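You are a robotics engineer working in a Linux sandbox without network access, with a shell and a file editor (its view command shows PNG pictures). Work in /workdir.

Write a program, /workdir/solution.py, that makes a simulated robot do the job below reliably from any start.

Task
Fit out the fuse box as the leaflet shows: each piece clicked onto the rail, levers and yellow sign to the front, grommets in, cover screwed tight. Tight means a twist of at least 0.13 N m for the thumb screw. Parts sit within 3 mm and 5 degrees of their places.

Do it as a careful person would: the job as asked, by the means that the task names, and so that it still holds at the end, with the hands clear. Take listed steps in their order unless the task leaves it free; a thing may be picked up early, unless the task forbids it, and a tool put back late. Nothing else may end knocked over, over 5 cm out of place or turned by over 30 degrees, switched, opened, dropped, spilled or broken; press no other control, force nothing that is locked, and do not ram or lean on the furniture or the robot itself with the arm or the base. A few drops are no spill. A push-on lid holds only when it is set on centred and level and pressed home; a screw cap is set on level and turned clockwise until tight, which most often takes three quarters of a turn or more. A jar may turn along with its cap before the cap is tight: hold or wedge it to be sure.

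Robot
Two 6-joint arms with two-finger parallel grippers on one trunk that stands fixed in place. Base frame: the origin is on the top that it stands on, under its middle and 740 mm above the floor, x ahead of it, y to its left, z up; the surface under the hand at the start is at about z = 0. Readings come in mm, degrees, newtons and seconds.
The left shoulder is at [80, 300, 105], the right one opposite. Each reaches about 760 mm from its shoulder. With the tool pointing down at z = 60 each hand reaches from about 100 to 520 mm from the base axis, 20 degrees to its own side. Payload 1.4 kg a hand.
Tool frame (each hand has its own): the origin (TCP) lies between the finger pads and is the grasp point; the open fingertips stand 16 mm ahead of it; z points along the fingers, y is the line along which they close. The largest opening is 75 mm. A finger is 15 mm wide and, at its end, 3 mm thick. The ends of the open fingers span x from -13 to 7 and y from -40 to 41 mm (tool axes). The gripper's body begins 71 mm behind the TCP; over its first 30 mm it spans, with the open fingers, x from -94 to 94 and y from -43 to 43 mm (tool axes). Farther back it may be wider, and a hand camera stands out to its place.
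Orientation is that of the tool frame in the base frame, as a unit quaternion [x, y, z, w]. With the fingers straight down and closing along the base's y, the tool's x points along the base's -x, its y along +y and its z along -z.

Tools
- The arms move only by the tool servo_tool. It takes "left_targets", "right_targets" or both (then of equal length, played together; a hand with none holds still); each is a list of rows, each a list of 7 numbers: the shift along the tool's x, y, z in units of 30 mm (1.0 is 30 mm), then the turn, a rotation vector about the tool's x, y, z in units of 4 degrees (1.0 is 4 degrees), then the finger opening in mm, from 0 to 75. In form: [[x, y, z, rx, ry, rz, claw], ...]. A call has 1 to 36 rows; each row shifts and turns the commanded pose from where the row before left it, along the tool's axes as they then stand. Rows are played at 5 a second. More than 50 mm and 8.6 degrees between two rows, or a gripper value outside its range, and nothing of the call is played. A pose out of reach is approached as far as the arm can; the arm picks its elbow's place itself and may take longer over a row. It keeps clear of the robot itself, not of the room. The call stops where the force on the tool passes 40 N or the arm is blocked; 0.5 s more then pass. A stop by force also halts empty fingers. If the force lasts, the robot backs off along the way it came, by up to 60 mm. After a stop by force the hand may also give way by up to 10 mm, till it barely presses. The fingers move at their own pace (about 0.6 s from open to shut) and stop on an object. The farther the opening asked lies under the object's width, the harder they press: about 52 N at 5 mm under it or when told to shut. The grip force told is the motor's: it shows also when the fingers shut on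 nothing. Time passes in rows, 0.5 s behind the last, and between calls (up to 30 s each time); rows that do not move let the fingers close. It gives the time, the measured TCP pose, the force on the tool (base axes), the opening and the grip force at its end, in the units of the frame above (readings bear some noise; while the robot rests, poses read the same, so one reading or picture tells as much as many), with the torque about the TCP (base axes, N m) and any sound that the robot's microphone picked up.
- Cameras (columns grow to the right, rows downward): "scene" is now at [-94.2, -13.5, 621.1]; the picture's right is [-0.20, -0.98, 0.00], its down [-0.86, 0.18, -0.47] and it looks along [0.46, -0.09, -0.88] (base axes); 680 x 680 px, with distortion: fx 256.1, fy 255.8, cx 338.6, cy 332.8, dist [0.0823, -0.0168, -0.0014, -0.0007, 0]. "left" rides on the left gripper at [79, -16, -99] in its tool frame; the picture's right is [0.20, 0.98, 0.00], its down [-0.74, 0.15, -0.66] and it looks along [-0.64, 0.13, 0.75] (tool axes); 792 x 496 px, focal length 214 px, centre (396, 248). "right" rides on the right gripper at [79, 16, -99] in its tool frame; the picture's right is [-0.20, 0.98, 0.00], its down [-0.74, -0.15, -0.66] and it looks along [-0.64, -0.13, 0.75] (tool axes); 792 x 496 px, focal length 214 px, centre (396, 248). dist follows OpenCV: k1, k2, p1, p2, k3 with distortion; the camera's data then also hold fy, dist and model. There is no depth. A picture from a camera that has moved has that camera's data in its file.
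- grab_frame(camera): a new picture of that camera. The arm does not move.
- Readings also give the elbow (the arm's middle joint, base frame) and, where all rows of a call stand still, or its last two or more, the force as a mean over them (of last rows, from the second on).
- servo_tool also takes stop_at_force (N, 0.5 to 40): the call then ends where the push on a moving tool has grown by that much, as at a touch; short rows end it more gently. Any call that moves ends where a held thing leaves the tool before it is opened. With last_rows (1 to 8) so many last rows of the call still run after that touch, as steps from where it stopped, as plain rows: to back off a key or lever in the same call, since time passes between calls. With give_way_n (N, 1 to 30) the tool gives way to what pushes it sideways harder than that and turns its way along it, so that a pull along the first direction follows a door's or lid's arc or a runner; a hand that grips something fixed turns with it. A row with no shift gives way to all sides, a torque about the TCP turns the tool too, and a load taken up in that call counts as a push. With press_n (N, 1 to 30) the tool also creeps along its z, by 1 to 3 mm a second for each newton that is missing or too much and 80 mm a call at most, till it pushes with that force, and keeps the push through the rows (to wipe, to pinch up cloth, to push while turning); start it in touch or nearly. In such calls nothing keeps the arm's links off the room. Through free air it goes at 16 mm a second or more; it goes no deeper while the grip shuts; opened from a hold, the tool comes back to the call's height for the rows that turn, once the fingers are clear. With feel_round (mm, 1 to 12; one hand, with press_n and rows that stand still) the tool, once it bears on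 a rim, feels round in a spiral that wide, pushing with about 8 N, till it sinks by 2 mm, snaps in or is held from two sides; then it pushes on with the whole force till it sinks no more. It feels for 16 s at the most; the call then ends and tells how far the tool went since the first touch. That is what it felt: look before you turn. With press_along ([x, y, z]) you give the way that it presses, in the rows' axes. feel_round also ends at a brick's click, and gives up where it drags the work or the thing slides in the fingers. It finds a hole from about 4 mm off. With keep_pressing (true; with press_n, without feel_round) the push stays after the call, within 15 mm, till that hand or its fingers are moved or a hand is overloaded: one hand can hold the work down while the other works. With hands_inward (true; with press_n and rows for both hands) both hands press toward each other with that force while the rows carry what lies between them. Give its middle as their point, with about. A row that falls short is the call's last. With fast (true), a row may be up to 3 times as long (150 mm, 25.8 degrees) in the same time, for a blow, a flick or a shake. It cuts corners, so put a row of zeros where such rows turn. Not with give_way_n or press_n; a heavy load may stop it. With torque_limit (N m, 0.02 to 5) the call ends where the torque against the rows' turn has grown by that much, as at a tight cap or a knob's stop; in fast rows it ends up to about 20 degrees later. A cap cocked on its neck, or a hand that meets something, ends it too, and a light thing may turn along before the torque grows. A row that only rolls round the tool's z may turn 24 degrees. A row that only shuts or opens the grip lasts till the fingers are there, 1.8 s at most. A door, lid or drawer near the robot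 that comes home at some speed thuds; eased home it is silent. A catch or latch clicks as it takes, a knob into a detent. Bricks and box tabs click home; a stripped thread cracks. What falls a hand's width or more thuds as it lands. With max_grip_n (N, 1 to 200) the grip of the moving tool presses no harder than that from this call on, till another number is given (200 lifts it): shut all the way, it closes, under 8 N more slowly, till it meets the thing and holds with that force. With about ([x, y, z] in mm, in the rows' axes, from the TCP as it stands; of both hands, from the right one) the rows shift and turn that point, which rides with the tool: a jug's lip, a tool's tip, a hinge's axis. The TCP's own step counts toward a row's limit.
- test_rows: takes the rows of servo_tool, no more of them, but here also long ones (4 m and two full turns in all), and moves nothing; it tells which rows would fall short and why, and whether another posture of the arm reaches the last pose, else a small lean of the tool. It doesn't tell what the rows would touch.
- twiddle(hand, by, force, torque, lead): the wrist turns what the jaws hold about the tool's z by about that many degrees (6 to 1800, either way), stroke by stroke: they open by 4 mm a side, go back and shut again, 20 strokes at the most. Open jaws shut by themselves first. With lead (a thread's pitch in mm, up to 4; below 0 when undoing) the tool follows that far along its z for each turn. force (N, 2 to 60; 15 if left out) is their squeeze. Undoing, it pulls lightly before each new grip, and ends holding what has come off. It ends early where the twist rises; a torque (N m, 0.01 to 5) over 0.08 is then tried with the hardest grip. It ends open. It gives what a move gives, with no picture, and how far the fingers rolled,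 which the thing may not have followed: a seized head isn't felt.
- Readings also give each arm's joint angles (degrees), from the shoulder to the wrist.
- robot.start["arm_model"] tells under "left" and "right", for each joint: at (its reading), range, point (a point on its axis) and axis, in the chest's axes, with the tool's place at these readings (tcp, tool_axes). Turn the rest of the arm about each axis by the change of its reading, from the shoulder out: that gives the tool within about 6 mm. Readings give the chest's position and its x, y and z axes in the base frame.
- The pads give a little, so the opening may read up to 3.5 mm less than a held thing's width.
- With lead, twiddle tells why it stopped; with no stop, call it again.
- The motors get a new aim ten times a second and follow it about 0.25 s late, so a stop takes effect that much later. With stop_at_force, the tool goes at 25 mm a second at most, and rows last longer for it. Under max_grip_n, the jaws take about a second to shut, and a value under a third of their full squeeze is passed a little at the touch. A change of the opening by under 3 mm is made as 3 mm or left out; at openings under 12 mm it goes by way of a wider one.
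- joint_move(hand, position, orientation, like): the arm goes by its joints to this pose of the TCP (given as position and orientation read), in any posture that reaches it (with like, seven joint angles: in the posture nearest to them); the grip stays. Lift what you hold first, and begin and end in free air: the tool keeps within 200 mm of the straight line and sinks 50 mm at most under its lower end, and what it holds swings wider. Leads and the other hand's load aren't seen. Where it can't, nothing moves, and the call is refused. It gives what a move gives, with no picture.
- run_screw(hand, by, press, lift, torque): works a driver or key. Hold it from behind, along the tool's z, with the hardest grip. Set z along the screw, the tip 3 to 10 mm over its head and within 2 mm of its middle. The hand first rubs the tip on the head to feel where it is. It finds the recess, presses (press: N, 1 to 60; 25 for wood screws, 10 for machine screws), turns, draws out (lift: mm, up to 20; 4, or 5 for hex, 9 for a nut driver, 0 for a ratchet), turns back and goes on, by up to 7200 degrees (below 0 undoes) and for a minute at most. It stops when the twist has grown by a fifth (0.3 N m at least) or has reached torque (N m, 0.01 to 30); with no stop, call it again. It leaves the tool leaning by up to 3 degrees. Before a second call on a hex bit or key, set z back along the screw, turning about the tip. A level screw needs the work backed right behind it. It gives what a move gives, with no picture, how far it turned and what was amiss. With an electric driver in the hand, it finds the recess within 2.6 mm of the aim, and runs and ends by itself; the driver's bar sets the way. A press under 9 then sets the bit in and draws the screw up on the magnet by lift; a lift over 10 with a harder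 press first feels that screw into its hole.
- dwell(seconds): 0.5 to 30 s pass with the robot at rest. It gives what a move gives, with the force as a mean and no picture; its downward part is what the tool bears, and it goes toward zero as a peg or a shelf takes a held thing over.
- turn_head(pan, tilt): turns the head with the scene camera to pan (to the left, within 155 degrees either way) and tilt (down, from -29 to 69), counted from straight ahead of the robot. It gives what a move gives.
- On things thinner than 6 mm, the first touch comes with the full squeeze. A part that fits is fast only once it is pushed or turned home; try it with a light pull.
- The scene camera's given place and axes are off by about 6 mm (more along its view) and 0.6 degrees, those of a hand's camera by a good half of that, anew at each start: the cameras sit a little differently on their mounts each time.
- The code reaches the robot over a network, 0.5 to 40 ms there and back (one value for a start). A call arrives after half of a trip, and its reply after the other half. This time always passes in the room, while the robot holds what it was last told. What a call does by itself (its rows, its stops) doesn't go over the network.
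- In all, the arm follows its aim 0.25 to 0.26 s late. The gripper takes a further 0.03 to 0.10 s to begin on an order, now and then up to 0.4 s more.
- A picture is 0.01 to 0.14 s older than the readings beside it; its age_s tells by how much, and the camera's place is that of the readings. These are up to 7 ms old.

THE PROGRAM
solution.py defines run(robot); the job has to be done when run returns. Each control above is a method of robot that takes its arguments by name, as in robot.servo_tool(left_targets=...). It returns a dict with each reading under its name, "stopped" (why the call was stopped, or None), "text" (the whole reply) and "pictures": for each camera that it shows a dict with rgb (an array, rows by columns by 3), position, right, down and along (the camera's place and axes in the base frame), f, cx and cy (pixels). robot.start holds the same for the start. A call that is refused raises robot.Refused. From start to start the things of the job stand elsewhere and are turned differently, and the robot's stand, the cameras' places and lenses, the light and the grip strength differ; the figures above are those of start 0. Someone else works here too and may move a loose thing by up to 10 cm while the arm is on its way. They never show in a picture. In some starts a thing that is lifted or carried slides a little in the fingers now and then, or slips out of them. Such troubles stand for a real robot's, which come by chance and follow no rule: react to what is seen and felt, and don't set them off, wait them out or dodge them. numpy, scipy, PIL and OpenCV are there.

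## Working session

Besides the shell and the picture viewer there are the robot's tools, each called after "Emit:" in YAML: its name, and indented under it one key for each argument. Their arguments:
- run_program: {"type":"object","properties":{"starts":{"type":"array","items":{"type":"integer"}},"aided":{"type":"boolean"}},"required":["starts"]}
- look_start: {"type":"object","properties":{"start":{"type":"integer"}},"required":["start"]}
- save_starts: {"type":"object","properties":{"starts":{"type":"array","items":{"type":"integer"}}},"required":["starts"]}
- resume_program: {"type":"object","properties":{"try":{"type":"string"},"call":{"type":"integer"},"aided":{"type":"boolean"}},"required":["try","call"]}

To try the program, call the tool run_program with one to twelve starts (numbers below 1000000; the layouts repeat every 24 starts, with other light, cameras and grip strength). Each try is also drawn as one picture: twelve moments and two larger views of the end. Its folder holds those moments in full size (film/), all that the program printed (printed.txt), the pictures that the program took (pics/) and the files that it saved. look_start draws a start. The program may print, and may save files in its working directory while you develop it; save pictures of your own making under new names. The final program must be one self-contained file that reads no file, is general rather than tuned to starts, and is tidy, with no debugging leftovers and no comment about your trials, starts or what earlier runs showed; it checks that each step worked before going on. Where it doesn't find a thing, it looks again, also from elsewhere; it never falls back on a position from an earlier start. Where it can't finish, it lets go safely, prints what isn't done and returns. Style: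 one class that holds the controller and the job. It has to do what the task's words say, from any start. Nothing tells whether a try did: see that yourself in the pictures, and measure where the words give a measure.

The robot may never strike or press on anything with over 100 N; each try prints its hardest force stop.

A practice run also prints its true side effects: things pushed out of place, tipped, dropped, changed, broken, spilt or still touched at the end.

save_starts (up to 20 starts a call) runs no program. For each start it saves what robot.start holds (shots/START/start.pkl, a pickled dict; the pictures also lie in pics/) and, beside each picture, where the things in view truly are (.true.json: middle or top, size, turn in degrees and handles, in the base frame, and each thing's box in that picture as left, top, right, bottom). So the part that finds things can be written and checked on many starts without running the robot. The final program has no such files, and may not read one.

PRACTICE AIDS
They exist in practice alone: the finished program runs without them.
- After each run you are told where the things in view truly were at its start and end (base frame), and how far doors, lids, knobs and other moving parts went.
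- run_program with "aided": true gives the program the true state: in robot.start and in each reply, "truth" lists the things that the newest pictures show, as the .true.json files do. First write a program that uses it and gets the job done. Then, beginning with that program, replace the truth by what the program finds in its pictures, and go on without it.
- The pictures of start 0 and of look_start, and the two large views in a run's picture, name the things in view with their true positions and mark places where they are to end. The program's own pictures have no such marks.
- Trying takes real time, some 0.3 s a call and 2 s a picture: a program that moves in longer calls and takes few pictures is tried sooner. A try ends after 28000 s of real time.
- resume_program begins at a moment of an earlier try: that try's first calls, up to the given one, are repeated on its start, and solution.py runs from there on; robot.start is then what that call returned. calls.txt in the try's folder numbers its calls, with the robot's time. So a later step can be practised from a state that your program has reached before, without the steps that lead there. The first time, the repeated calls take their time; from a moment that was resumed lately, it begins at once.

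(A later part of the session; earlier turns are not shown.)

```bash
cd /workdir && cat src/5_job.py
```

```text
    # ------------------------------------------------------------ fitting

    def survey_seat(self):
        """Measures the held thing and the box in one picture. Returns the box's pose as seen from here."""
        view = self.look()
        self.measure_grip(view)
        found = self.sight_box(view)
        return found.pose if found.support > .3 else self.box.pose

    def hold_at(self, pose, tolerance):
        goal = pose @ inv(self.grip)
        self.move(goal)
        self.settle(goal, tolerance, self.grip[:3, 3])

    def reaches(self, pose):
        return self.inverse(pose @ inv(self.grip))[1] > 1.5

    def offset(self, pose):
        """Where the held thing is, seen from a pose, with the arm's bending under load taken off."""
        q = self.joints()
        return to_vector(inv(pose) @ self.forward(q - SAG * STIFFNESS * (self.aimed() - q)) @ self.grip)

    def press(self, pose, force=(0, 0, 0), rows=4):
        """Aims the held thing at a pose and beyond, so that it presses with a force in the pose's axes."""
        aim = self.pushing(pose @ inv(self.grip), pose[:3, 3], pose[:3, :3] @ force)
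        rows = max(rows, int(max(apart(*self.forward([self.aimed(), aim])) / np.array([25, 5]))) + 1)
        self.play(np.linspace(self.aimed(), aim, rows + 1)[1:])

    def snap_in(self, home, count):
        """Presses the held piece, harder and harder, until so many pieces are on the rail. Tells whether it snapped."""
        before = self.snaps
        for force in (12, 24, 32, 39, 46, 52):
            if self.snaps - self.pops < count:
                self.press(home, (.5, 0, -force))
        self.trace('pressed', home)
        self.press(home); self.trace('relaxed', home)
        return self.snaps > before or self.snaps - self.pops >= count

    def on_rail(self):
        return [thing for thing in self.things if thing.kind in CAPS and thing.seated]

    def leave(self, pose, room=12):
        """Lets go of a thing that is in its place."""
        thing = self.held
        thing.seated = True
        try:
            self.let_go(room)
        finally:
            thing.pose = pose

    def clip_on(self, thing, place):
        """Hooks a piece's front foot on the rail, against its neighbour or the end stop, and presses it home."""
        seat = self.fetch(thing, place)
        self.travel(self.box.pose @ shift(-9, 0, 22) @ seat @ inv(self.grip), .7)
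        tilt, beside = about((0, 18, 0), turn(X, 3.5)), 10 if thing.kind == ORDER[0] else 20
        for _ in range(4):
            home = self.survey_seat() @ place
            turned = inv(place) @ seat
            self.grip = self.grip @ inv(turned)
            seat = place
            self.press(home @ shift(-4, -3, beside) @ tilt); self.trace('beside', home)
            self.press(home @ shift(0, -3, beside) @ tilt, (1.5, 0, 0)); self.trace('against', home)
            self.press(home @ shift(0, -3, 4) @ tilt, (1.5, 0, -2)); self.trace('touch', home)
            self.press(home @ shift(0, 0, 2) @ tilt, (1.5, 3, -2)); self.trace('hook', home)
            self.press(home @ shift(0, 0, 1), (1, 2, -4)); self.trace('level', home)
            if self.offset(home)[Z] < 4 and self.snap_in(home, len(self.on_rail()) + 1):
                return self.leave(self.box.pose @ place)
            self.press(home @ shift(-2, 0, 24))
        raise RuntimeError('the %s does not click in' % thing.kind)

    def secure(self, *_):
        """Presses the pieces down again if one was heard to pop off the rail and not to snap back."""
        pieces = self.on_rail()
        for piece in sorted(pieces, key=lambda piece: carry(inv(self.box.pose), piece.pose[:3, 3])[X]):
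            if self.snaps - self.pops >= len(pieces):
                return
            self.chart(*pieces)
            grasps = [grasp for grasp in model(piece.kind).grasps if grasp.seats]
            grasp = grasps[self.grasp_costs(piece.pose[None], grasps, 12).argmin()]
            self.arm.opening = grasp.width + 12
            self.travel(piece.pose @ grasp.pose)
            self.settle(piece.pose @ grasp.pose, tries=2)
            self.set_fingers(0)
            self.held, self.grip, self.span = piece, inv(grasp.pose), self.width
            self.snap_in(piece.pose, len(pieces))
            self.leave(piece.pose)
        if self.snaps - self.pops < len(pieces):
            print('A piece may not be clicked in.')

    def slot_in(self, thing, place):
        """Dips a corner of a grommet into its notch, slides it up to the notch's side and pushes it down."""
        seat = self.fetch(thing, place)
        tilts = [turn(Y, 13 * way) for way in BOTH]
        k = np.argmax([self.inverse(self.box.pose @ seat @ shift(z=34) @ tilt @ inv(self.grip))[1] for tilt in tilts])
        way, tilt = BOTH[k], tilts[k]
        self.travel(self.box.pose @ seat @ shift(-4 * way, 0, 42) @ tilt @ inv(self.grip), .7)
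        for across in (0, 0, 1.3, -1.3, 2.5, -2.5):
            home = self.survey_seat() @ seat @ shift(y=across)
            aside = way * 6
            self.hold_at(home @ shift(-4 * way, 0, 35) @ tilt, .8); self.trace('over', home)
            self.press(home @ shift(-4 * way, 0, 23) @ tilt); self.trace('dip', home)
            if self.offset(home)[Z] < 29:
                self.press(home @ shift(z=23.5) @ tilt, (aside, 0, 0)); self.trace('hook', home)
                self.press(home @ shift(z=22) @ turn(Y, 3 * way), (aside, 0, -2)); self.trace('level', home)
                self.press(home @ shift(z=14), (aside / 2, 0, -3)); self.trace('half', home)
                if self.offset(home)[Z] < 20:
                    for force in (5, 15, 28):
                        self.press(home, (0, 0, -force)); self.trace('press', home)
                    self.press(home); self.trace('relaxed', home)
                    return self.leave(self.box.pose @ seat)
            self.press(home @ shift(-4 * way, 0, 42) @ tilt)
        raise RuntimeError('the grommet does not go into its notch')

    def put_on(self, thing, place):
        """Dips the front right corner of the cover's window beside the pieces, slides it up to them and lowers it."""
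        self.fetch(thing, place)
        tilt = about((-100, 23, 0), turn(X, 4) @ turn(Y, 1))
        self.travel(self.box.pose @ place @ shift(3, -3, 36) @ inv(self.grip), .6)
        for _ in range(5):
            home = self.survey_seat() @ place
            self.hold_at(home @ shift(3, -3, 25) @ tilt, 1.2); self.trace('over', home)
            self.press(home @ shift(3, -3, 12) @ tilt, (0, 0, -1.5)); self.trace('touch', home)
            self.press(home @ shift(z=10) @ tilt, (-3, 3, -1.5)); self.trace('hook', home)
            self.press(home @ shift(z=5), (-1.5, 1.5, -3)); self.trace('level', home)
            self.press(home, (0, 0, -5)); self.trace('down', home)
            self.press(home); self.trace('relaxed', home)
            if self.offset(home)[Z] < 3:
                return self.leave(self.box.pose @ place)
            self.press(home @ shift(z=32))
        raise RuntimeError('the cover does not go on')

    def stand_in(self, thing, place):
        """Rocks a screw's tip into the cover's hole, stirs it into the post and starts the thread."""
        seat = self.fetch(thing, place)
        cover = next(other for other in self.things if other.kind == COVER)
        self.travel(self.box.pose @ seat @ shift(z=24) @ inv(self.grip), .7)
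        for attempt, heading in enumerate((0, 180, 90, 270) * 2):
            view = self.look()
            self.measure_grip(view)
            found = track(view, cover.shape, cover.pose, self.around(view, cover), (2, 2, 1, .3, .3, .5), cover.pose)
            home = (found.pose if found.support > .4 else cover.pose) @ shift(z=-RIM) @ seat
            way = turn(Z, heading)
            tilt, short = way @ turn(Y, 5 + .7 * attempt) @ inv(way), shift(*carry(way, (-1.5, 0, 0)))
            if not self.reaches(home @ shift(z=15) @ tilt):
                continue
            self.hold_at(home @ short @ shift(z=15) @ tilt, .7); self.trace('over', home)
            self.press(home @ short @ shift(z=9) @ tilt, (0, 0, -1), 8); self.trace('touch', home)
            self.press(home @ shift(z=9) @ tilt, carry(way, (2, 0, -1.2)), 12); self.trace('hook', home)
            self.press(home @ shift(z=7), carry(way, (1.5, 0, -2.5)), 8); self.trace('level', home)
            if self.offset(home)[Z] < 10 + attempt / 2 and self.start_thread(home):
                return self.leave(self.box.pose @ seat @ shift(z=4), 14)
            self.press(home @ shift(z=24))
        raise RuntimeError('the screw does not find its thread')

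    def start_thread(self, home):
        """Stirs the held screw in the cover's hole and turns it a little. Tells whether it then holds against a pull."""
        turns = [pose for pose in home @ turn(Z, np.arange(15, -26, -5)) if self.reaches(pose @ shift(z=5))] or [home]
        for heading in (0, 180, 90, 270, 45, 225, 135, 315):
            self.press(turns[0] @ shift(z=5), carry(turn(Z, heading), (3.5, 0, -2)), 3)
            if norm(self.offset(home)[:2]) > 9:
                self.trace('astray', home)
                return False
        self.press(turns[0] @ shift(z=5), (0, 0, -4)); self.trace('down', home)
        self.press(turns[-1] @ shift(z=5), (0, 0, -4))
        self.press(turns[-1] @ shift(z=5), (0, 0, -1)); self.trace('turned', home)
        *aside, low = self.offset(home)[:3]
        self.press(turns[-1] @ shift(z=low + 4), (0, 0, 6)); self.trace('pull', home)
        if norm(aside) > 5 or self.offset(home)[Z] > low + 2.5:
            return False
        self.press(turns[-1] @ shift(z=low))
        return True

    def tighten(self, _, place):
        """Turns a screw clockwise, stroke by stroke, until the wrist feels well over the twist asked for."""
        def standing():
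            return [thing for thing in self.things if thing.kind == SCREW and apart(thing.pose, self.box.pose @ place)[0] < 9]

        if not standing():
            self.do_step(self.stand_in, SCREW, place)
        screw, = standing()
        self.chart(screw)
        poses = self.box.pose @ place @ shift(z=2.5) @ turn(Z, -np.arange(0, 720, 3)) @ model(SCREW).grasps[0].pose
        q, slack = self.inverse(poses)
        good = (slack > 6) & (self.clearance(q, 36) > 3)
        arc = max(np.split(np.arange(len(q)), np.nonzero(~good)[0]), key=len)[1:]
        if len(arc) < 20:
            raise RuntimeError('no room to turn the screw')
        back, forth = q[arc], self.inverse(shift(z=-2) @ poses[arc])[0]
        self.arm.opening = 36
        self.travel(poses[arc[0]])
        firm = tight = False
        for _ in range(1100 // len(arc) + 4):
            self.settle(poses[arc[0]], 1.5, tries=2)
            self.set_fingers(0)
            if not 14 < self.width < 21:
                self.things = self.others(*[screw] * (self.width < 5))
                raise RuntimeError('the fingers miss the screw')
            twists = [self.play([angles]) or self.reading[self.hand + '_wrist_torque'][Z] for angles in forth[1:6]] if firm else [0] * 5
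            self.trace('twists %s' % twists, None)
            tight = np.mean(twists[1:]) > TWIST
            if tight:
                self.relax()
            else:
                firm = 'torque' in (self.follow(forth[5 * firm:], torque_limit=.14) or '')
            self.set_fingers(36)
            if tight:
                screw.pose = self.box.pose @ place
                return
            self.glide(back[np.argmin(abs(back - self.aimed()).max(1))::-1])
        raise RuntimeError('the screw does not get tight')

    # ------------------------------------------------------------ the whole job

    def choose(self, kind, place):
        """The loose thing of a kind that is easiest to bring to a place."""
        self.search_for(kind)
        if kind in self.missing() and self.hand == self.fitter:
            with self.other_hand():
                self.search_for(kind)
        if not self.loose(kind):
            self.search_for(kind)
        things = self.loose(kind)
        if not things:
            raise LookupError('no %s is to be seen' % kind)
        return min(things, key=lambda thing: self.plan(thing, self.box.pose @ place).cost) if things[1:] else things[0]

    def put_away(self):
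        """Sets the held thing down close by, if possible where it can be taken again."""
        thing = self.held
        self.chart()
        places = self.free_places(thing, 900)
        costs = (self.grasp_costs(places, [Record(pose=inv(self.grip), width=self.width, cost=0)])[:, 0]
                 + np.minimum(self.grasp_costs(places, model(thing.kind).grasps).min(1), 99))
        if np.isfinite(costs).any():
            return self.set_down(places[np.argmin(costs + apart(places, self.tool() @ self.grip)[0] / 100)])
        pose = self.tool() @ self.grip
        places = shift(*(places[:, :3, 3] - pose[:3, 3]).T[:2], -carry(pose, thing.shape.corners)[:, 2].min()) @ pose
        self.set_down(places[np.argmax(self.inverse(places @ inv(self.grip))[1])])

    def recover(self, thing):
        """Frees the hand, or else looks for a thing round where it was last known to be."""
        if self.held:
            return self.leave(self.held.pose) if self.held.seated else self.put_away()
        self.set_fingers(min(75, round(self.width) + 20))
        if thing and not thing.seated:
            self.things = self.others(thing)
            points, known = self.bench_points(30, 10), self.others()
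            self.survey(points, 1.0 * (norm((points - thing.pose[:3, 3])[:, :2], axis=1) < 150), [thing.kind])
            for found in self.others(*known):
                if found.kind == thing.kind == GROMMET:
                    found.pose = tipped_over(thing.pose, found.pose)
            if self.loose(UNKNOWN):
                self.hunt(thing.kind)

    def steps(self):
        """The leaflet's steps: what is done, the kind of thing that it takes, and its place in the box."""
        widths = np.array([18 * (1 + (kind in WIDE)) for kind in ORDER])
        posts = [shift(POST_X * side, 0, RIM - 7) for side in BOTH]
        return ([(self.slot_in, GROMMET, shift(NOTCH_X * side, WALL_Y, NOTCH_Z)) for side in BOTH]
                + [(self.clip_on, kind, shift(x, 0, FOOT)) for kind, x in zip(ORDER, 99 - widths.cumsum() + widths / 2)]
                + [(self.secure, None, None), (self.put_on, COVER, shift(z=RIM))]
                + [(self.stand_in, SCREW, post) for post in posts] + [(self.tighten, None, post) for post in posts])

    def do_step(self, action, kind, place):
        """Tries a step until it works, shunning the poses in which the hand has come to grief."""
        thing, self.mishaps = None, []
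        for attempt in range(8):
            try:
                if attempt:
                    self.recover(thing)
                thing = kind and self.choose(kind, place)
                return action(thing, place)
            except self.troubles as trouble:
                if thing and thing.seated:
                    return
                print('Trying again: %s.' % trouble)
                self.mishaps.append(self.tool())
        raise RuntimeError('no more tries')

    def stand_clear(self):
        """Sets down what the hand holds and folds the arm."""
        for _ in range(3):
            try:
                self.recover(None)
                return self.park()
            except self.troubles as trouble:
                print('While standing clear: %s.' % trouble)

    def work(self):
        steps = self.steps()
        try:
            self.take_stock()
            self.mark('stock')
            while steps:
                self.do_step(*steps[0])
                steps.pop(0)
                self.mark('s%d' % (16 - len(steps)))
            print('The fuse box is fitted out.')
        except (LookupError, *self.troubles) as trouble:
            print('Stopped: %s.' % trouble)
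            print('Not done: %s.' % ', '.join(kind or action.__name__ for action, kind, _ in steps))
        self.stand_clear()

    def trace(self, tag, home):
        pass

    def mark(self, name):
        pass
```

```bash
cd /workdir && cat src/3_vision.py
```

```text
# ---------------------------------------------------------------- vision

LOOSELY = (8, 8, 1.5, .6, .6, 8)        # how far a thing may be from where it is expected: mm and degrees
ON_BENCH = (5, 5, 1.5, .6, .6, 4)
FREELY = (5, 5, 5, 6, 6, 6)
IN_HOLDER = (.8, .8, .8, .6, .6, .1)
IN_HAND = (5, 5, .4, .3, .3, 3)
MIRRORED = ((-.7, -.35, .1, .6), (.27, .44, .48, .62))      # how steeply a mirrored ray rises, and the brightness that it meets


def camera_pose(picture):
    pose = shift(*picture['position'])
    u, _, v = np.linalg.svd(np.stack([picture['right'], picture['down'], picture['along']], 1))
    pose[:3, :3] = u @ v
    return pose


def make_view(picture, pose):
    """A picture freed of distortion, with its camera."""
    focal = np.array([picture['f'], picture.get('fy', picture['f'])], float)
    centre = np.array([picture['cx'], picture['cy']]) - .5
    image = np.asarray(picture['rgb'], 'f4') / 255
    if np.any(picture.get('dist', 0)):
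        matrix = np.array([[focal[0], 0, centre[0]], [0, focal[1], centre[1]], [0, 0, 1]])
        image = cv2.undistort(image, matrix, np.array(picture['dist'], float))
    valid = cv2.erode(image.any(2).astype('u1'), np.ones((11, 11), 'u1')) > 0
    return Record(image=image, valid=valid, pose=pose, focal=focal, centre=centre,
                  size=np.array(image.shape[1::-1]), own=[], slopes={})


def project(view, points):
    local = (points - view.pose[:3, 3]) @ view.pose[:3, :3]
    return local[..., :2] / np.maximum(local[..., 2:], 1e-3) * view.focal + view.centre


def rays(view, pixels):
    flat = (pixels - view.centre) / view.focal
    return unit(np.concatenate([flat, np.ones_like(flat[..., :1])], -1)) @ view.pose[:3, :3].T


def sample(image, pixels):
    """Image values at an array (rows, columns, 2) of places."""
    return cv2.remap(image, pixels.astype('f4'), None, cv2.INTER_LINEAR)


def cast(bodies, origin, directions, margin=0.0):
    """What rays meet first among bodies (shape, pose), grown by a margin, and the bench."""
    count = len(directions)
    hit = Record(depth=np.minimum(origin[2] / np.maximum(-directions[:, 2], 1e-6), 5000),
                 colour=np.tile(BENCH, (count, 1)), normal=np.zeros((count, 3)),
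                 body=np.full(count, -1), part=np.full(count, -1))
    for number, (shape, pose) in enumerate(bodies):
        start, local = carry(inv(pose), origin), directions @ pose[:3, :3]
        towards = shape.middle - start
        reach = local @ towards
        radius = shape.radius + 2 * margin
        near = np.nonzero((towards @ towards - reach ** 2 < radius ** 2) & (reach > -radius))[0]
        for k in np.array_split(near, len(near) // 4000 + 1) if len(near) else ():
            slope = (local[k] @ shape.planes[:, :3].T).astype('f4')
            slope[slope == 0] = 1e-9
            meets = -(shape.planes[:, :3] @ start + shape.planes[:, 3] - margin).astype('f4') / slope
            entering = np.where(slope < 0, meets, -np.inf)
            enter = np.maximum.reduceat(entering, shape.starts, 1)
            leave = np.minimum.reduceat(np.where(slope > 0, meets, np.inf), shape.starts, 1)
            enter[(enter > leave) | (enter < 0)] = np.inf
            first = enter.min(1) < hit.depth[k]
            k, depth, part = k[first], enter[first].min(1), enter[first].argmin(1)
            normal = shape.planes[(entering[first] == depth[:, None]).argmax(1), :3] @ pose[:3, :3].T
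            hit.depth[k], hit.body[k], hit.part[k], hit.normal[k] = depth, number, part, normal
            mirrored = directions[k] - 2 * normal * (directions[k] * normal).sum(1, keepdims=True)
            hit.colour[k] = np.where(shape.shiny[part, None], np.interp(mirrored[:, 2:], *MIRRORED),
                                     shape.colours[part] * (.72 + .28 * np.clip(normal[:, 2:], -.5, 1)))
    return hit


def outline(view, shape, pose, others, every=1):
    """The points of a shape's edges that should show, with the contrast across them.

    Off the bench there is no telling what a shiny part mirrors, and so which side of its edges is brighter.
    """
    eye = view.pose[:3, 3]
    points = carry(pose, shape.points)
    pixels = project(view, points)
    k = np.nonzero((pixels > 3).all(1) & (pixels < view.size - 4).all(1)
                   & ((points - eye) @ view.pose[:3, 2] > 15))[0][::every]
    points, pixels, along = points[k], pixels[k], shape.along[k] @ pose[:3, :3].T
    sight = unit(points - eye)
    across = np.cross(sight, along)
    aside = unit(across) * .2 / view.focal[0]
    hit = cast([(shape, pose)] + others, eye, np.vstack([sight - aside, sight + aside]))
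    own, contrast = (hit.body == 0).reshape(2, -1), hit.colour[len(k):] - hit.colour[:len(k)]
    shiny = (own & shape.shiny[hit.part * (hit.body == 0)].reshape(2, -1)).any(0)
    sharp = ((hit.normal[len(k):] * hit.normal[:len(k)]).sum(1) < .5) | ~own.all(0)
    contrast[shiny & ~sharp] = 0
    shiny &= sharp & ((pose[Z, 3] > 25) | (norm(contrast, axis=1) < .3))
    contrast[shiny] = .15
    shows = ((hit.depth.reshape(2, -1).max(0) > norm(points - eye, axis=1) - 1.5) & (norm(across, axis=1) > .25)
             & own.any(0) & (norm(contrast, axis=1) > .14))
    normals = unit(project(view, points + along * .1) - pixels)[:, ::-1] * (-1, 1)
    normals *= np.sign(((project(view, points + across * .1) - pixels) * normals).sum(1))[:, None]
    return Record(points=shape.points[k][shows], pixels=pixels[shows], normals=normals[shows],
                  contrast=contrast[shows], shiny=shiny[shows])


def probe(view, edges, reach):
    """How far along its normal each edge lies in the picture, and how clear it is."""
    steps = np.arange(-reach - 1.5, reach + 1.51, .5)
    line = edges.pixels[:, None] + steps[:, None] * edges.normals[:, None]
    along = edges.normals[:, None, ::-1] * (-1, 1)
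    profile = sum(cv2.remap(view.image, (line + a * along).astype('f4'), None, cv2.INTER_CUBIC,
                            borderMode=cv2.BORDER_REPLICATE) for a in (-1, 0, 1)) / 3
    profile = (profile * unit(edges.contrast)[:, None]).sum(2)
    slope = (profile[:, 4:] + profile[:, 3:-1] - profile[:, 1:-3] - profile[:, :-4]) / 2
    slope[edges.shiny] = abs(slope[edges.shiny])
    before, here, after, steps = slope[:, :-2], slope[:, 1:-1], slope[:, 2:], steps[3:-3]
    merit = np.minimum(here / norm(edges.contrast, axis=1)[:, None], .5) * np.exp(-.8 * (steps / reach) ** 2)
    merit[(here < before) | (here <= after)] = -1
    best = np.arange(len(merit)), merit.argmax(1)
    offset = steps[best[1]] + .25 * (before - after)[best] / np.minimum((before + after - 2 * here)[best], -1e-6)
    clear = np.where(merit[best] > 0, np.clip((here[best] - .025) / .08, 0, 1), 0)
    return np.where(clear > 0, offset, 0), clear


def slopes(view, blur):
    """Gradients of the picture's log colours, scaled to the height of a step."""
    if blur not in view.slopes:
        smooth = cv2.GaussianBlur(np.log(view.image + .06), (0, 0), blur)
        view.slopes[blur] = [cv2.Sobel(smooth, -1, *way) * np.hypot(blur, 1) * .31 for way in ((1, 0), (0, 1))]
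    return view.slopes[blur]


def sweep(view, shape, pose, others, axes, reach, coarse=2.0):
    """The shift within the xy plane of axes that lays the outline best on the picture's edges."""
    distance = max((carry(pose, shape.middle) - view.pose[:3, 3]) @ view.pose[:3, 2], 60)
    scale = view.focal[0] / distance
    step = max(coarse / scale, reach / 14)
    edges = outline(view, shape, pose, others, max(1, len(shape.points) // 330))
    if len(edges.points) < 8:
        return 0.0, pose
    span = np.arange(-(reach // step), reach // step + .5) * step
    offsets = grid(span, span) @ axes[:3, :2].T
    pixels = project(view, carry(pose, edges.points).astype('f4') + offsets[:, None].astype('f4'))
    by_x, by_y = ((sample(slope, pixels) * unit(edges.contrast).astype('f4')).sum(2) / 1.73
                  for slope in slopes(view, min((1, 1.5, 2.2, 3.2, 4.5), key=lambda b: abs(b - .55 * step * scale))))
    nx, ny = edges.normals.T.astype('f4')
    rise = by_x * nx + by_y * ny
    match = np.clip((np.where(edges.shiny, abs(rise), rise) - .5 * abs(by_y * nx - by_x * ny)) / .3, -.3, 1)
    merit = match.sum(1) / (len(nx) + 6) * (1 - .1 * (offsets ** 2).sum(1) / max(reach, 1) ** 2)
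    return merit.max(), shift(*offsets[merit.argmax()]) @ pose


def fit(view, shape, prior, others, spread, axes=np.eye(4), start=None, reaches=(5, 3, 2, 2)):
    """The pose that lays a shape's edges on the picture's.

    spread tells how far it may be from the prior, along and about the given axes. The
    result's support is the share of the edges that were found where they should be.
    """
    pivot = shift(*shape.middle)
    pivot[:3, :3] = prior[:3, :3].T @ axes[:3, :3]
    back, belief = inv(pivot), np.diag(np.asarray(spread, float) ** -2)
    pose = prior if start is None else start
    for reach in reaches:
        edges = outline(view, shape, pose, others)
        if len(edges.points) < 8:
            return Record(pose=pose, support=0.0, count=0, information=belief, pivot=pivot)
        offset, clear = probe(view, edges, reach)
        goal = (edges.pixels * edges.normals).sum(1) + offset
        for _ in range(3):
            nudged = pose @ pivot @ from_vector(np.eye(7, 6, -1) * .02) @ back
            places = (project(view, carry(nudged, edges.points)) * edges.normals).sum(2)
            slope, miss = (places[1:] - places[0]) / .02, goal - places[0]
            weighted = slope * clear / (1 + (4 * miss / reach) ** 2) ** 2 / (reach / 2) ** 2
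            information = weighted @ slope.T + belief
            pull = weighted @ miss - belief @ to_vector(back @ inv(prior) @ pose @ pivot)
            pose = pose @ pivot @ from_vector(np.linalg.solve(information, pull)) @ back
    found = clear * (abs(miss) < .8)
    return Record(pose=pose, support=found.mean(), count=found.sum(), information=information, pivot=pivot)


def track(view, shape, prior, others, spread, axes=np.eye(4)):
    """Like fit, but first searches as far as spread allows in the xy plane of the axes."""
    middle, frame = carry(prior, shape.middle), axes.copy()
    frame[:3, 3] = middle
    step = np.degrees(4 / shape.radius)
    count = min(int(2 * spread[5] / step), 6)
    trials = sorted((sweep(view, shape, frame @ turn(Z, k * step) @ inv(frame) @ prior, others, axes,
                           2 * max(spread[:2])) for k in range(-count, count + 1)), key=lambda trial: -trial[0])
    starts = [prior] + [pose for _, pose in trials[:2]]
    if abs(unit(middle - view.pose[:3, 3]) @ axes[:3, Z]) < .75:
        starts.append(sweep(view, shape, prior, others, view.pose, 2 * max(spread[:2]))[1])
    return max((fit(view, shape, prior, others, spread, axes, start) for start in starts),
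               key=lambda result: result.count * result.support)


def patch(view, shape, pose, border=0):
    """Pixels that cover a shape in the picture."""
    corners = project(view, carry(pose, shape.corners))
    low, high = np.clip([corners.min(0) - border, corners.max(0) + border], 0, view.size - 1)
    step = max(1.0, (high - low).max() / 110)
    return grid(np.arange(low[0], high[0] + .1, step), np.arange(low[1], high[1] + .1, step))


def log_colours(view, pixels):
    return np.log(sample(view.image, pixels[None])[0] + .03)


def difference(view, shape, first, second, others):
    """Evidence, from the colours alone, that a shape has the first pose rather than the second."""
    pixels = patch(view, shape, first)
    a, b = (cast([(shape, pose)] + others, view.pose[:3, 3], rays(view, pixels)) for pose in (first, second))
    change = np.log(a.colour / b.colour)
    both = (norm(change, axis=1) > .5) & (a.body <= 0) & (b.body <= 0)
    if both.sum() < 6:
        return 0.0
    seen, change = log_colours(view, pixels[both]), change[both]
    change -= change.mean(0)
    return float(((seen - seen.mean(0)) * change).sum() / max((change ** 2).sum(), 1e-6) * np.sqrt(both.sum()))


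def likeness(view, shape, pose, others, among=False):
    """The correlation of a shape's colours and the bench's round it, or also those of the others, with the picture."""
    pixels = patch(view, shape, pose, 5)
    hit = cast([(shape, pose)] + others, view.pose[:3, 3], rays(view, pixels))
    close = cast([(shape, pose)], view.pose[:3, 3], rays(view, pixels), 6).body == 0
    use = close & ((hit.body <= 0) | among)
    if (hit.body == 0).sum() < 20:
        return 0.0
    seen, drawn = (colours - colours.mean(0) for colours in (log_colours(view, pixels[use]), np.log(hit.colour[use])))
    return float((seen * drawn).sum() / max(norm(seen) * norm(drawn), 1e-6))


def cap_kind(view, kind, pose, others):
    """The piece, as wide as this kind, whose cap has the colour that the picture shows; None if it is hidden."""
    shape = model(kind).shape
    pixels = patch(view, shape, pose)
    hit = cast([(shape, pose)] + others, view.pose[:3, 3], rays(view, pixels))
    kinds = [other for other in CAPS if half_width(other) == half_width(kind)]
    tints = np.log((np.array([CAPS[other] for other in kinds]) + .03) / (np.array(WHITE) + .03))
    strengths, costs = np.arange(.6, 1.6, .05)[:, None, None], []
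    for face in abs(hit.normal @ pose[:3, :3]).T > .9:
        cap, body = (pixels[face & (hit.body == 0) & np.isin(hit.part, parts)] for parts in ((0,), (1, 2)))
        count = min(len(cap), len(body))
        if count >= 12:
            miss = np.median(log_colours(view, cap), 0) - np.median(log_colours(view, body), 0) - strengths * tints
            miss -= .7 * miss.mean(2, keepdims=True)
            costs.append(count * (norm(miss, axis=2) + .1 * np.maximum(.9 - strengths[..., 0], 0)).min(0))
    return kinds[np.argmin(sum(costs))] if costs else None


def search(view, shape, rest, places, yaws, reach, others):
    """The best fit of a shape that rests on the bench near one of some places.

    A small shape has few edges, so more starts are tried and its colours count too.
    """
    small, rest = shape.radius < 25, shift(*-carry(rest, shape.middle)[:2]) @ rest
    poses = [shift(*place) @ turn(Z, yaw) @ rest for place in places for yaw in yaws]
    trials = [sweep(view, shape, pose, others, np.eye(4), reach, 1.3 if small else 2) for pose in poses]
    starts = [pose for _, pose in sorted(trials, key=lambda trial: -trial[0])[:7 if small else 3]]
    if shape.shiny.all():
        starts[4:] = glints(view, shape, poses, others, reach)[:4]
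    fits = [fit(view, shape, pose, others, LOOSELY, reaches=(4 if small else 7, 4, 3, 2, 2)) for pose in starts]
    return max(fits, key=lambda found: found.support + likeness(view, shape, found.pose, others) if small
               else found.count * found.support)


def search_askew(view, kind, place, reach, others):
    """The best fit of a thing that lies, or leans, on what is at the height of a place."""
    shape, headings, fits = model(kind).shape, np.arange(0, 360, 60), []
    tilts = [turn(Y, 90)] if kind == SCREW else turn(Z, headings) @ turn(Y, 20) @ turn(Z, -headings)
    for (rest, turns), tilt in itertools.product(model(kind).lies, [np.eye(4), *tilts]):
        rest = shift(z=place[Z] - carry(tilt @ rest, shape.corners)[:, Z].min()) @ tilt @ rest
        fits.append(search(view, shape, rest, [place[:2]], np.arange(0, turns, 18), reach, others))

    def merit(found):
        return found.count ** .5 * found.support * max(likeness(view, shape, found.pose, others, True), .1)

    fits = sorted(fits, key=merit)[-6:]
    if kind != SCREW:
        fits = [fit(view, shape, found.pose @ way, others, FREELY, reaches=(7, 5, 3, 2, 2)) for found in fits for way in MIRROR]
    return max(fits, key=merit)


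def glints(view, shape, poses, others, reach):
    """Poses on the bench, each shifted to where a shiny shape looks most like the picture; the best come first."""
    middle = carry(poses[0], shape.middle)
    centre, depth = project(view, middle), max((middle - view.pose[:3, 3]) @ view.pose[:3, 2], 60)
    scale = np.hypot(view.focal[0], norm(centre - view.centre)) / depth
    step = max(1.0, scale * max(shape.radius + 3, reach / 2) / 24)
    half, border = (int(length * scale / step) + 2 for length in (shape.radius + 3, reach))
    steps = step * np.arange(-half - border, half + border + 1)
    pixels = centre + grid(steps, steps)
    sight = rays(view, pixels)
    seen, free = log_colours(view, pixels).mean(1), cast(others, view.pose[:3, 3], sight, 1.5).body < 0
    seen = np.clip(seen - np.median(seen[free] if free.any() else seen), -.15, .7) * free
    seen, sight = (array.reshape(len(steps), len(steps), -1) for array in (seen.astype('f4'), sight))
    sight, trials = sight[border:-border, border:-border].reshape(-1, 3), []
    for pose in poses:
        drawn = np.log(cast([(shape, pose)], view.pose[:3, 3], sight).colour.mean(1), dtype='f4')
        drawn = cv2.GaussianBlur(drawn.reshape(2 * half + 1, -1), (0, 0), .8)
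        _, alike, _, place = cv2.minMaxLoc(cv2.matchTemplate(seen, drawn, cv2.TM_CCOEFF_NORMED))
        found, = on_level(view, centre + step * (np.array([place[::-1]]) - border), middle[Z])
        trials.append((alike, shift(*found - middle) @ pose))
    return [pose for _, pose in sorted(trials, key=lambda trial: -trial[0])]


def in_sight(view, points, bodies, margin=0.0):
    """Which points are in the picture and not hidden by the bodies."""
    eye, pixels = view.pose[:3, 3], project(view, points)
    seen = (pixels > 4).all(1) & (pixels < view.size - 5).all(1) & ((points - eye) @ view.pose[:3, 2] > 15)
    if seen.any():
        seen[seen] = view.valid[tuple(pixels[seen].astype(int).T[::-1])]
        seen[seen] = cast(bodies, eye, unit(points[seen] - eye), margin).depth > norm(points[seen] - eye, axis=1) - 1
    return seen


def colours_at(view, points):
    pixels = project(view, points).astype(int)
    return np.log(view.image[pixels[:, 1], pixels[:, 0]] + .02)


def on_level(view, pixels, height):
    """Where the rays through pixels come down to a height."""
    eye, directions = view.pose[:3, 3], rays(view, pixels)
    return eye + directions * ((eye[2] - height) / np.maximum(-directions[:, 2], 1e-3))[:, None]


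def strays(view, bodies, margin):
    """The pixels beside sharp edges that belong to none of the bodies."""
    fine, coarse = (cv2.GaussianBlur(np.log(view.image + .06), (0, 0), blur) for blur in (.8, 1.8))
    pixels = 2.0 * np.argwhere(((((fine - coarse) ** 2).mean(2) > .05 ** 2) & view.valid)[::2, ::2])[:, ::-1]
    return pixels[cast(bodies, view.pose[:3, 3], rays(view, pixels), margin).body < 0]
```

```bash
cd /workdir && cat src/2_shapes.py | sed -n 1,312p
```

```text
# ---------------------------------------------------------------- shapes

WHITE, BENCH, DARK, BLACK = (.85, .85, .82), (.38, .38, .39), (.2, .2, .2), (.12, .12, .12)
METAL = (.7, .68, .64)
CAPS = {'red isolator': (.69, .29, .25), 'yellow trip switch': (.85, .74, .25),
        'orange cooker trip': (.81, .55, .3), 'purple ring trip': (.51, .37, .57),
        'blue heater trip': (.3, .42, .6), 'black shed trip': (.22, .21, .2),
        'green lighting trip': (.35, .56, .32), 'blanking piece': (.55, .55, .53)}
WIDE = ('red isolator', 'yellow trip switch')
GROMMET, COVER, SCREW = 'cable grommet', 'cover', 'thumb screw'
BOX, LEAFLET, HOLDER, UNKNOWN = 'box', 'leaflet', 'screw holder', 'unknown'
RIM, RAIL_TOP, POST_X, NOTCH_X, WALL_Y = 70.2, 23.5, 132.0, 60.0, 73.5
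PLATE, SHOULDER, NOSE, FOOT, NOTCH_Z, FLOOR = 4.0, 44.0, 62.0, 19.6, 43.0, 15.2
SHANK, NECK, HEAD = 11.5, 19.0, 31.0
BOTH = (-1, 1)
STANDS = shift((-27, 27), 0, 3)     # of the screws in their holder


def disc(x, y, radius, heights, sides=16):
    angles = np.arange(sides) * 2 * np.pi / sides
    return np.array([(x + radius * np.cos(a), y + radius * np.sin(a), z) for a in angles for z in heights])


def decal(xs, ys, z):
    return grid(xs, ys, (z, z + .05))


def solid(parts, step=3.0):
    """A shape made of convex parts (corners, colour), with points all along its edges."""
    planes, starts, points, along = [], [], [], []
    for corners, _ in parts:
        hull = ConvexHull(corners)
        faces = hull.equations
        starts.append(sum(map(len, planes)))
        planes.append(faces[np.unique(faces.round(4) + 0.0, axis=0, return_index=True)[1]])
        for face, side in zip(*np.nonzero(hull.neighbors > np.arange(len(faces))[:, None])):
            a, b = corners[np.delete(hull.simplices[face], side)]
            length = norm(b - a)
            if faces[face, :3] @ faces[hull.neighbors[face, side], :3] < .999 and length > .9:
                count = max(1, round(length / step))
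                points.append(a + (b - a) * (np.arange(count)[:, None] + .5) / count)
                along += [(b - a) / length] * count
    points, corners = np.vstack(points), np.vstack([part[0] for part in parts])
    keep = np.unique((points * 2 + .123).round(), axis=0, return_index=True)[1]
    middle = (corners.min(0) + corners.max(0)) / 2
    return Record(parts=[part[0] for part in parts], colours=np.array([part[1] for part in parts]),
                  planes=np.vstack(planes), starts=np.array(starts), corners=corners, middle=middle,
                  radius=norm(corners - middle, axis=1).max(), points=points[keep],
                  along=np.array(along)[keep], shiny=np.array([part[1] is METAL for part in parts]))


def finger_parts(hand, width):
    parts = []
    for side, root, end, thick in ((-1, -53.5, -61.4, 24.2), (1, -49.2, -67.9, 22.7)):
        levels = ((14.8, -5.7, 0, 1.85), (-12.6, -28, .4, 6.8), (root, -60, 2.8, thick), (end, -60, 2.8, thick))
        cuts = [grid((back, 7), SIDE[hand] * side * (width / 2 + np.array([inner, outer])), (z,))
                for z, back, inner, outer in levels]
        parts += [(np.vstack(pair), DARK) for pair in zip(cuts, cuts[1:])]
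    return parts


def palm_parts(hand, width):
    return [(grid((-92, 9), SIDE[hand] * (width / 2 + np.array([-37, 20])), (-77, -62)), DARK),
            (grid((-90, 5), (-46, 46), (-100, -64)), DARK), (disc(-44, 0, 31, (-165, -90), 12), DARK)]


@functools.lru_cache(maxsize=64)
def gripper(hand, width):
    """The gripper's shape, with points that stand for it in checks of clearance."""
    parts = finger_parts(hand, width) + palm_parts(hand, width)
    camera = (carry(shift(82, -16 * SIDE[hand], -103) @ turn(Y, -41), grid((-16, 16), (-18, 18), (-22, 8))), DARK)
    stalk = (grid((-20, 70), (-22, 22), (-135, -105)), DARK)
    shape = solid(parts, 50)
    shape.skin = np.vstack([solid(parts[:6], 11).points, solid(parts[6:] + [camera, stalk], 22).points,
                            parts[0][0], parts[3][0], parts[7][0], camera[0]])
    return shape


@functools.lru_cache
def robot_shapes():
    """Generous shapes: the mast with the arms' feet, and the first four links of an arm with the hand."""
    fixed = [np.vstack([disc(0, 0, 30, (0,), 8), disc(-170, 0, 34, (600,), 8)]), disc(0, 0, 58, (0, 25)),
             np.vstack([disc(0, 0, 55, (20,), 8), disc(-22, 0, 52, (110,), 8)])]
    fixed += [grid((x - 40, x + 40), (y - 104, y + 104), (0, 10)) for x, y, _ in BASE.values()]
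    limbs = ([disc(5, 0, 46, (0, 135), 8)],
             [grid((-28, 28), (-32, 32), (-30, 230)), grid((-36, 36), (-38, 38), (215, 298))],
             [grid((-36, 80), (-40, 40), (-36, 88)), grid((60, 275), (-30, 30), (28, 90))],
             [grid((-34, 34), (-38, 38), (-100, 30))])
    hand = [grid((-92, 10), (-58, 58), (-100, -60)), disc(-44, 0, 33, (-170, -90), 8),
            np.vstack([grid((-60, 8), (-62, 62), (-60,)), grid((-7, 8), (-42, 42), (16,))]),
            grid((-20, 100), (-30, 30), (-135, -88))]
    return ([solid([(part, DARK)], 999) for part in fixed],
            *[solid([(part, DARK) for part in parts], 999) for parts in (*limbs, hand)])


def half_width(kind):
    return 17.7 if kind in WIDE else 8.7


def piece_parts(kind):
    """The first part is the coloured cap; the lever is towards -y."""
    half = half_width(kind)
    xs = (-half, half)
    parts = [(grid(xs, (-22.5, 22.5), (52, NOSE)), CAPS[kind]), (grid(xs, (-40.5, 40.5), (4, SHOULDER)), WHITE),
             (grid(xs, (-22.5, 22.5), (SHOULDER - 1, 52)), WHITE)]
    for s in BOTH:
        foot = ((40.5, 0), (40.5, 5), (17.9, 5), (17.9, 1.5), (19.4, 0))
        parts.append((np.array([(x, s * y, z) for x in xs for y, z in foot]), WHITE))
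    if kind != 'blanking piece':
        parts += [(grid((4.2 - half, half - 4.2), (-15.7, -9.2), (NOSE, 69.7)),
                   WHITE if kind == 'black shed trip' else BLACK),
                  (decal((2.8 - half, half - 2.8), (-17, 2), NOSE), BLACK)]
        parts += [(disc(x, 32 * s, 4.2, (SHOULDER, SHOULDER + .05), 10), DARK)
                  for s in BOTH for x in ((-9, 9) if kind in WIDE else (0,))]
    return parts


def box_parts():
    height = (12, RIM)
    parts = [(grid((-165, 165), (-85, 85), (0, 12.4)), (.36, .22, .15)),
             (grid((-149, 149), (-74, 74), (12, FLOOR)), (.68, .68, .66)),
             (grid((-150, 150), (-75, -72), height), WHITE), (grid((-150, 150), (72, 75), (12, 46.2)), WHITE),
             (grid((-47.2, 47.2), (72, 75), (44, RIM)), WHITE),
             (grid((-109, 109), (-17.5, 17.5), (RAIL_TOP - 2, RAIL_TOP)), (.52, .49, .34))]
    for s in BOTH:
        parts += [(grid((150 * s, 147 * s), (-75, 75), height), WHITE),
                  (grid((72.8 * s, 150 * s), (72, 75), (44, RIM)), WHITE),
                  (disc(POST_X * s, 0, 7.2, height), WHITE), (disc(POST_X * s, 0, 2.5, (RIM, RIM + .05), 10), BLACK),
                  (grid((100 * s, 106.5 * s), (-20, 20), (RAIL_TOP - 1, 35.2)), (.5, .5, .52))]
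    return parts + [(decal((18 * k - 6, 18 * k + 6), (-2.5, 2.5), RAIL_TOP), (.36, .35, .31)) for k in range(-5, 6)]


def cover_parts():
    parts = [(decal((-125, -55), (-66, -38), PLATE), (.9, .8, .2))]
    for s in BOTH:
        for xs, ys in (((-150, 150), (23.5 * s, 75 * s)), ((100 * s, 150 * s), (-24, 24))):
            parts += [(grid(xs, ys, (0, PLATE - .1)), (.6, .6, .6)), (grid(xs, ys, (PLATE - .1, PLATE)), WHITE)]
        parts += [(grid((-34, 34), (46 * s, 58 * s), (PLATE, 20)), WHITE),
                  (disc(POST_X * s, 0, 3.2, (PLATE, PLATE + .05), 10), DARK)]
    return parts


def grommet_parts():
    """Two flanges with rounded corners and edges, and the groove between them."""
    def rim(radius, ys):
        return np.vstack([disc(x, z, radius, ys, 8) for x, z in grid((-13.8, 13.8), (3, 23.8))])[:, (X, Z, Y)]

    rubber = (.18, .18, .18)
    return ([(np.vstack([rim(3, (2.6 * s, 5.85 * s)), rim(2.3, (1.9 * s, 6.55 * s))]), rubber) for s in BOTH]
            + [(grid((-12.5, 12.5), (-3, 3), (3, 26.2)), (.06, .06, .06)), (decal((-12.4, 12.4), (-2, 2), 26.2), rubber)])


def screw_parts():
    return [(disc(0, 0, 9.3, (NECK, HEAD), 40), METAL), (disc(0, 0, 6, (SHANK, NECK + 1), 24), METAL),
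            (disc(0, 0, 2.0, (0, SHANK + 1), 14), METAL)]


def holder_parts():
    grey = (.31, .31, .32)
    return ([(grid((-40, 40), (-13, 13), (0, 14)), grey), (grid((-54, 54), (-8, 8), (0, 2)), grey)]
            + [(disc(48 * s, 0, 3.8, (2, 3), 12), (.65, .63, .6)) for s in BOTH]
            + [(disc(*stand[:2, 3], 3.0, (14, 14.05), 10), (.05, .05, .05)) for stand in STANDS])


@functools.lru_cache
def loaded_holder(screws):
    return solid(holder_parts() + [(carry(stand, corners), colour) for stand in STANDS[:screws]
                                   for corners, colour in screw_parts()], 2)


def leaflet_parts():
    """A board that leans back on a foot and a strut, cut into strips so that its heights follow the slope."""
    cuts = [grid((-210, 210), (140 * t - 96.5, 140 * t - 93), (265 * t,)) for t in np.linspace(0, 1, 17)]
    strut = np.array([(x, y, z) for x in (-130, 130) for y, z in ((0, 0), (88, 0), (0, 170))])
    return ([(np.vstack(pair), WHITE) for pair in zip(cuts, cuts[1:])]
            + [(grid((-210, 210), (-94, 96.5), (0, 2.5)), WHITE), (strut, WHITE)])


# ---------------------------------------------------------------- grasps

TIP = np.array([0, 0, 15.0])
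FINGER = np.array([(7, 16), (-7, 16), (-29, -12), (-61, -50), (7, -50)], float)     # tool x, z


def pinches(site, width, face, barred, leans, cost=0.0):
    """Grasps that close along the y axis of a site in a thing.

    For each lean from the site's -z, and for both ways round, the fingers are set so that
    they cover most of the face and stay out of what is barred. Both are rectangles
    (x, x, z, z) of the site.
    """
    inner = grid(np.arange(-30, 7, 1.5), np.arange(-10, 15.5, 1.5))
    inner = inner[inner[:, 0] > np.interp(inner[:, 1], FINGER[3:0:-1, 1], FINGER[3:0:-1, 0])]
    edge = np.vstack([np.linspace(a, b, 30) for a, b in zip(FINGER, np.roll(FINGER, -1, 0))])
    xs, zs = np.arange(face[0] - 20, face[1] + 20, .5), np.arange(face[2] - 20, face[3] + 20, .5)
    middle = np.reshape(face, (2, 2)).mean(1)

    def count(points, x0, x1, z0, z1):
        x, z = xs[:, None] + points[:, 0], zs[:, None] + points[:, 1]
        return ((x > x0) & (x < x1)).astype('f4') @ ((z > z0) & (z < z1)).astype('f4').T

    grasps = []
    for lean, way in itertools.product(leans, (0, 180)):
        tool = turn(Y, 180 + lean) @ turn(Z, way)
        plane = tool[np.ix_((X, Z), (X, Z))].T
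        area = count(inner @ plane, *face) * 1.5 ** 2
        blocked = sum(count(edge @ plane, *part) for part in barred) > 0
        pad = middle - np.array([-2, 5]) @ plane
        merit = np.where(blocked, -np.inf, area - 12 * np.hypot(xs[:, None] - pad[0], zs - pad[1]))
        i, k = np.unravel_index(merit.argmax(), merit.shape)
        if area[i, k] > 55:
            pose = site @ shift(xs[i], 0, zs[k]) @ tool
            grasps.append(Record(pose=pose, held=pose, width=width, lean=lean, cost=cost + 150 / area[i, k], seats=False))
    return grasps


FAR = 500
MIRROR = (np.eye(4), turn(Z, 180))


@functools.lru_cache
def piece_grasps(half):
    grasps = []
    for side in MIRROR:
        across_nose = pinches(side, 45, (-half, half, SHOULDER, NOSE),
                              [(-half - 2, half + 2, -FAR, SHOULDER + 2)] + [(half - 2, FAR, -FAR, NOSE + 3)],
                              (12, 0, -12, -24, -36, -44, -50, -56, -66, -78, -90, -105, -120, -130, -136))
        for grasp in across_nose:
            lever = abs((grasp.pose @ inv(FLANGE) - grasp.pose)[X, 3])
            grasp.seats = side is MIRROR[0] and grasp.lean >= -24 and lever < 85
            grasp.cost += grasp.seats * lever / 40
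        grasps += across_nose
        for end in BOTH:
            site = side @ shift(0, 0, SHOULDER / 2) @ turn(X, -90 * end)
            across_end = pinches(site, SHOULDER, (-half, half, 22.5, 40.5),
                                 [(-half - 2, half + 2, -FAR, 25), (half - 2.5, FAR, -FAR, FAR)],
                                 (-46, -54, -70, -90, -110, -126, -134), cost=1.0)
            grasps += across_end
    return grasps + pinches(turn(Z, 90), 2 * half, (-22.5, 22.5, 40, NOSE), [], (-50, -35, -18, 0, 18, 35, 50), cost=1.0)


def all_round(site, width, face, cost):
    """Grasps on a face from all sides, with the fingers kept short of its far edges."""
    x0, x1, z0, z1 = face
    grasps = []
    for lean in (quarter + more for quarter in range(-180, 180, 90) for more in (0, 22, 40, 50, 68)):
        x, _, z = turn(Y, 180 + lean)[:3, Z]
        beyond = (((x1 - 2, FAR, -FAR, FAR), x), ((-FAR, x0 + 2, -FAR, FAR), -x),
                  ((-FAR, FAR, z1 - 2, FAR), z), ((-FAR, FAR, -FAR, z0 + 2), -z))
        grasps += pinches(site, width, face, [part for part, towards in beyond if towards > .5], (lean,), cost)
    return grasps


def seating(grasps, most):
    for grasp in grasps:
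        grasp.seats = abs(grasp.lean) <= most
    return grasps


@functools.lru_cache
def model(kind):
    """Shape of a kind of thing, the poses that it rests in, and its grasps."""
    upright, grasps, lies = [np.eye(4)], [], [(np.eye(4), 180)]
    if kind in CAPS:
        shape, grasps = solid(piece_parts(kind), 2), piece_grasps(half_width(kind))
        rests = upright + [shift(z=half_width(kind)) @ turn(Y, 90 * s) @ shift(z=-31) for s in BOTH]
        lies = lies + [(rests[1], 360)]
    elif kind == GROMMET:
        shape, middle = solid(grommet_parts(), 1.5), shift(z=13.4)
        rests = upright + [shift(z=height) @ way @ inv(middle) for height, way in (
            (6.6, turn(X, 90)), (6.6, turn(X, -90)), (16.8, turn(Y, 90)), (16.8, turn(Y, -90)), (13.4, turn(X, 180)))]
        lies = lies + [(rests[1], 180), (rests[3], 180)]
        grasps = seating(pinches(np.eye(4), 13.5, (-17, 17, 8, 26.8), [(-FAR, FAR, -FAR, 9)],
                                 (-45, -35, -22, -10, 0, 10, 22, 35, 45)), 45)
        grasps += (all_round(middle, 13.5, (-17, 17, -13.4, 13.4), 2)
                   + all_round(middle @ turn(Z, 90), 34, (-6.8, 6.8, -13.4, 13.4), 1)
                   + all_round(middle @ turn(X, 90), 26.8, (-17, 17, -6.8, 6.8), 1))
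    elif kind == SCREW:
        shape, rests = solid(screw_parts(), 1.5), [shift(z=9.3) @ turn(Y, 90) @ shift(z=-22), shift(z=3)]
        head = (-7, 7, NECK, HEAD)
        grasps = seating(pinches(np.eye(4), 18.6, head, [(-FAR, FAR, -FAR, 15), (7, FAR, -FAR, NECK)], (0, -15, -30))
                         + pinches(np.eye(4), 18.6, head, [(-FAR, FAR, -FAR, 15), (7.5, FAR, -FAR, FAR)],
                                   (-45, -52, -60, -75, -90, -105, -120, -135)), 60)
        lies = [(rests[0], 360)]
        for grasp in grasps:
            grasp.cost += 3 * (grasp.lean != 0)
        grasps += pinches(shift(z=HEAD / 2) @ turn(X, 90), HEAD, (-7, 7, -7, 7), [(7, FAR, -FAR, FAR)],
                          (-50, -70, -90, -110, -130), cost=4)
    elif kind == COVER:
        shape, rests = solid(cover_parts(), 4), upright
        for y, x in itertools.product((-52, 52), (-14, 0, 14)):
            grasps += seating(pinches(shift(x, y), 12, (-18, 18, PLATE, 20), [(-FAR, FAR, -FAR, PLATE + 2.5)],
                                      (-30, -15, 0, 15, 30), cost=abs(x) / 14), 30)
    else:
        parts = {BOX: box_parts, HOLDER: holder_parts, LEAFLET: leaflet_parts}[kind]()
        shape, rests = solid(parts, {BOX: 5, HOLDER: 2, LEAFLET: 12}[kind]), upright
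    hull = solid([(part, WHITE) for part in shape.parts if np.ptp(part, axis=0).min() > 1], 14)
    return Record(shape=shape, rests=rests, lies=lies, grasps=grasps, skin=np.vstack([hull.points, hull.corners[::2]]))


def levelled(kind, pose):
    """The resting pose next to this one."""
    thing = model(kind)
    up = pose[2, :3]
    rest = max(thing.rests, key=lambda rest: rest[2, 2] * up[2] if kind == SCREW and abs(up[2]) > .7
               else -abs(rest[2, 2]) if kind == SCREW else rest[2, :3] @ up)
    axis = Z if abs(rest[2, 2]) < .5 else X
    heading = np.degrees(np.arctan2(pose[1, axis], pose[0, axis]) - np.arctan2(rest[1, axis], rest[0, axis]))
    level = turn(Z, heading) @ rest
    return shift(*(carry(pose, thing.shape.middle) - carry(level, thing.shape.middle))[:2]) @ level
```

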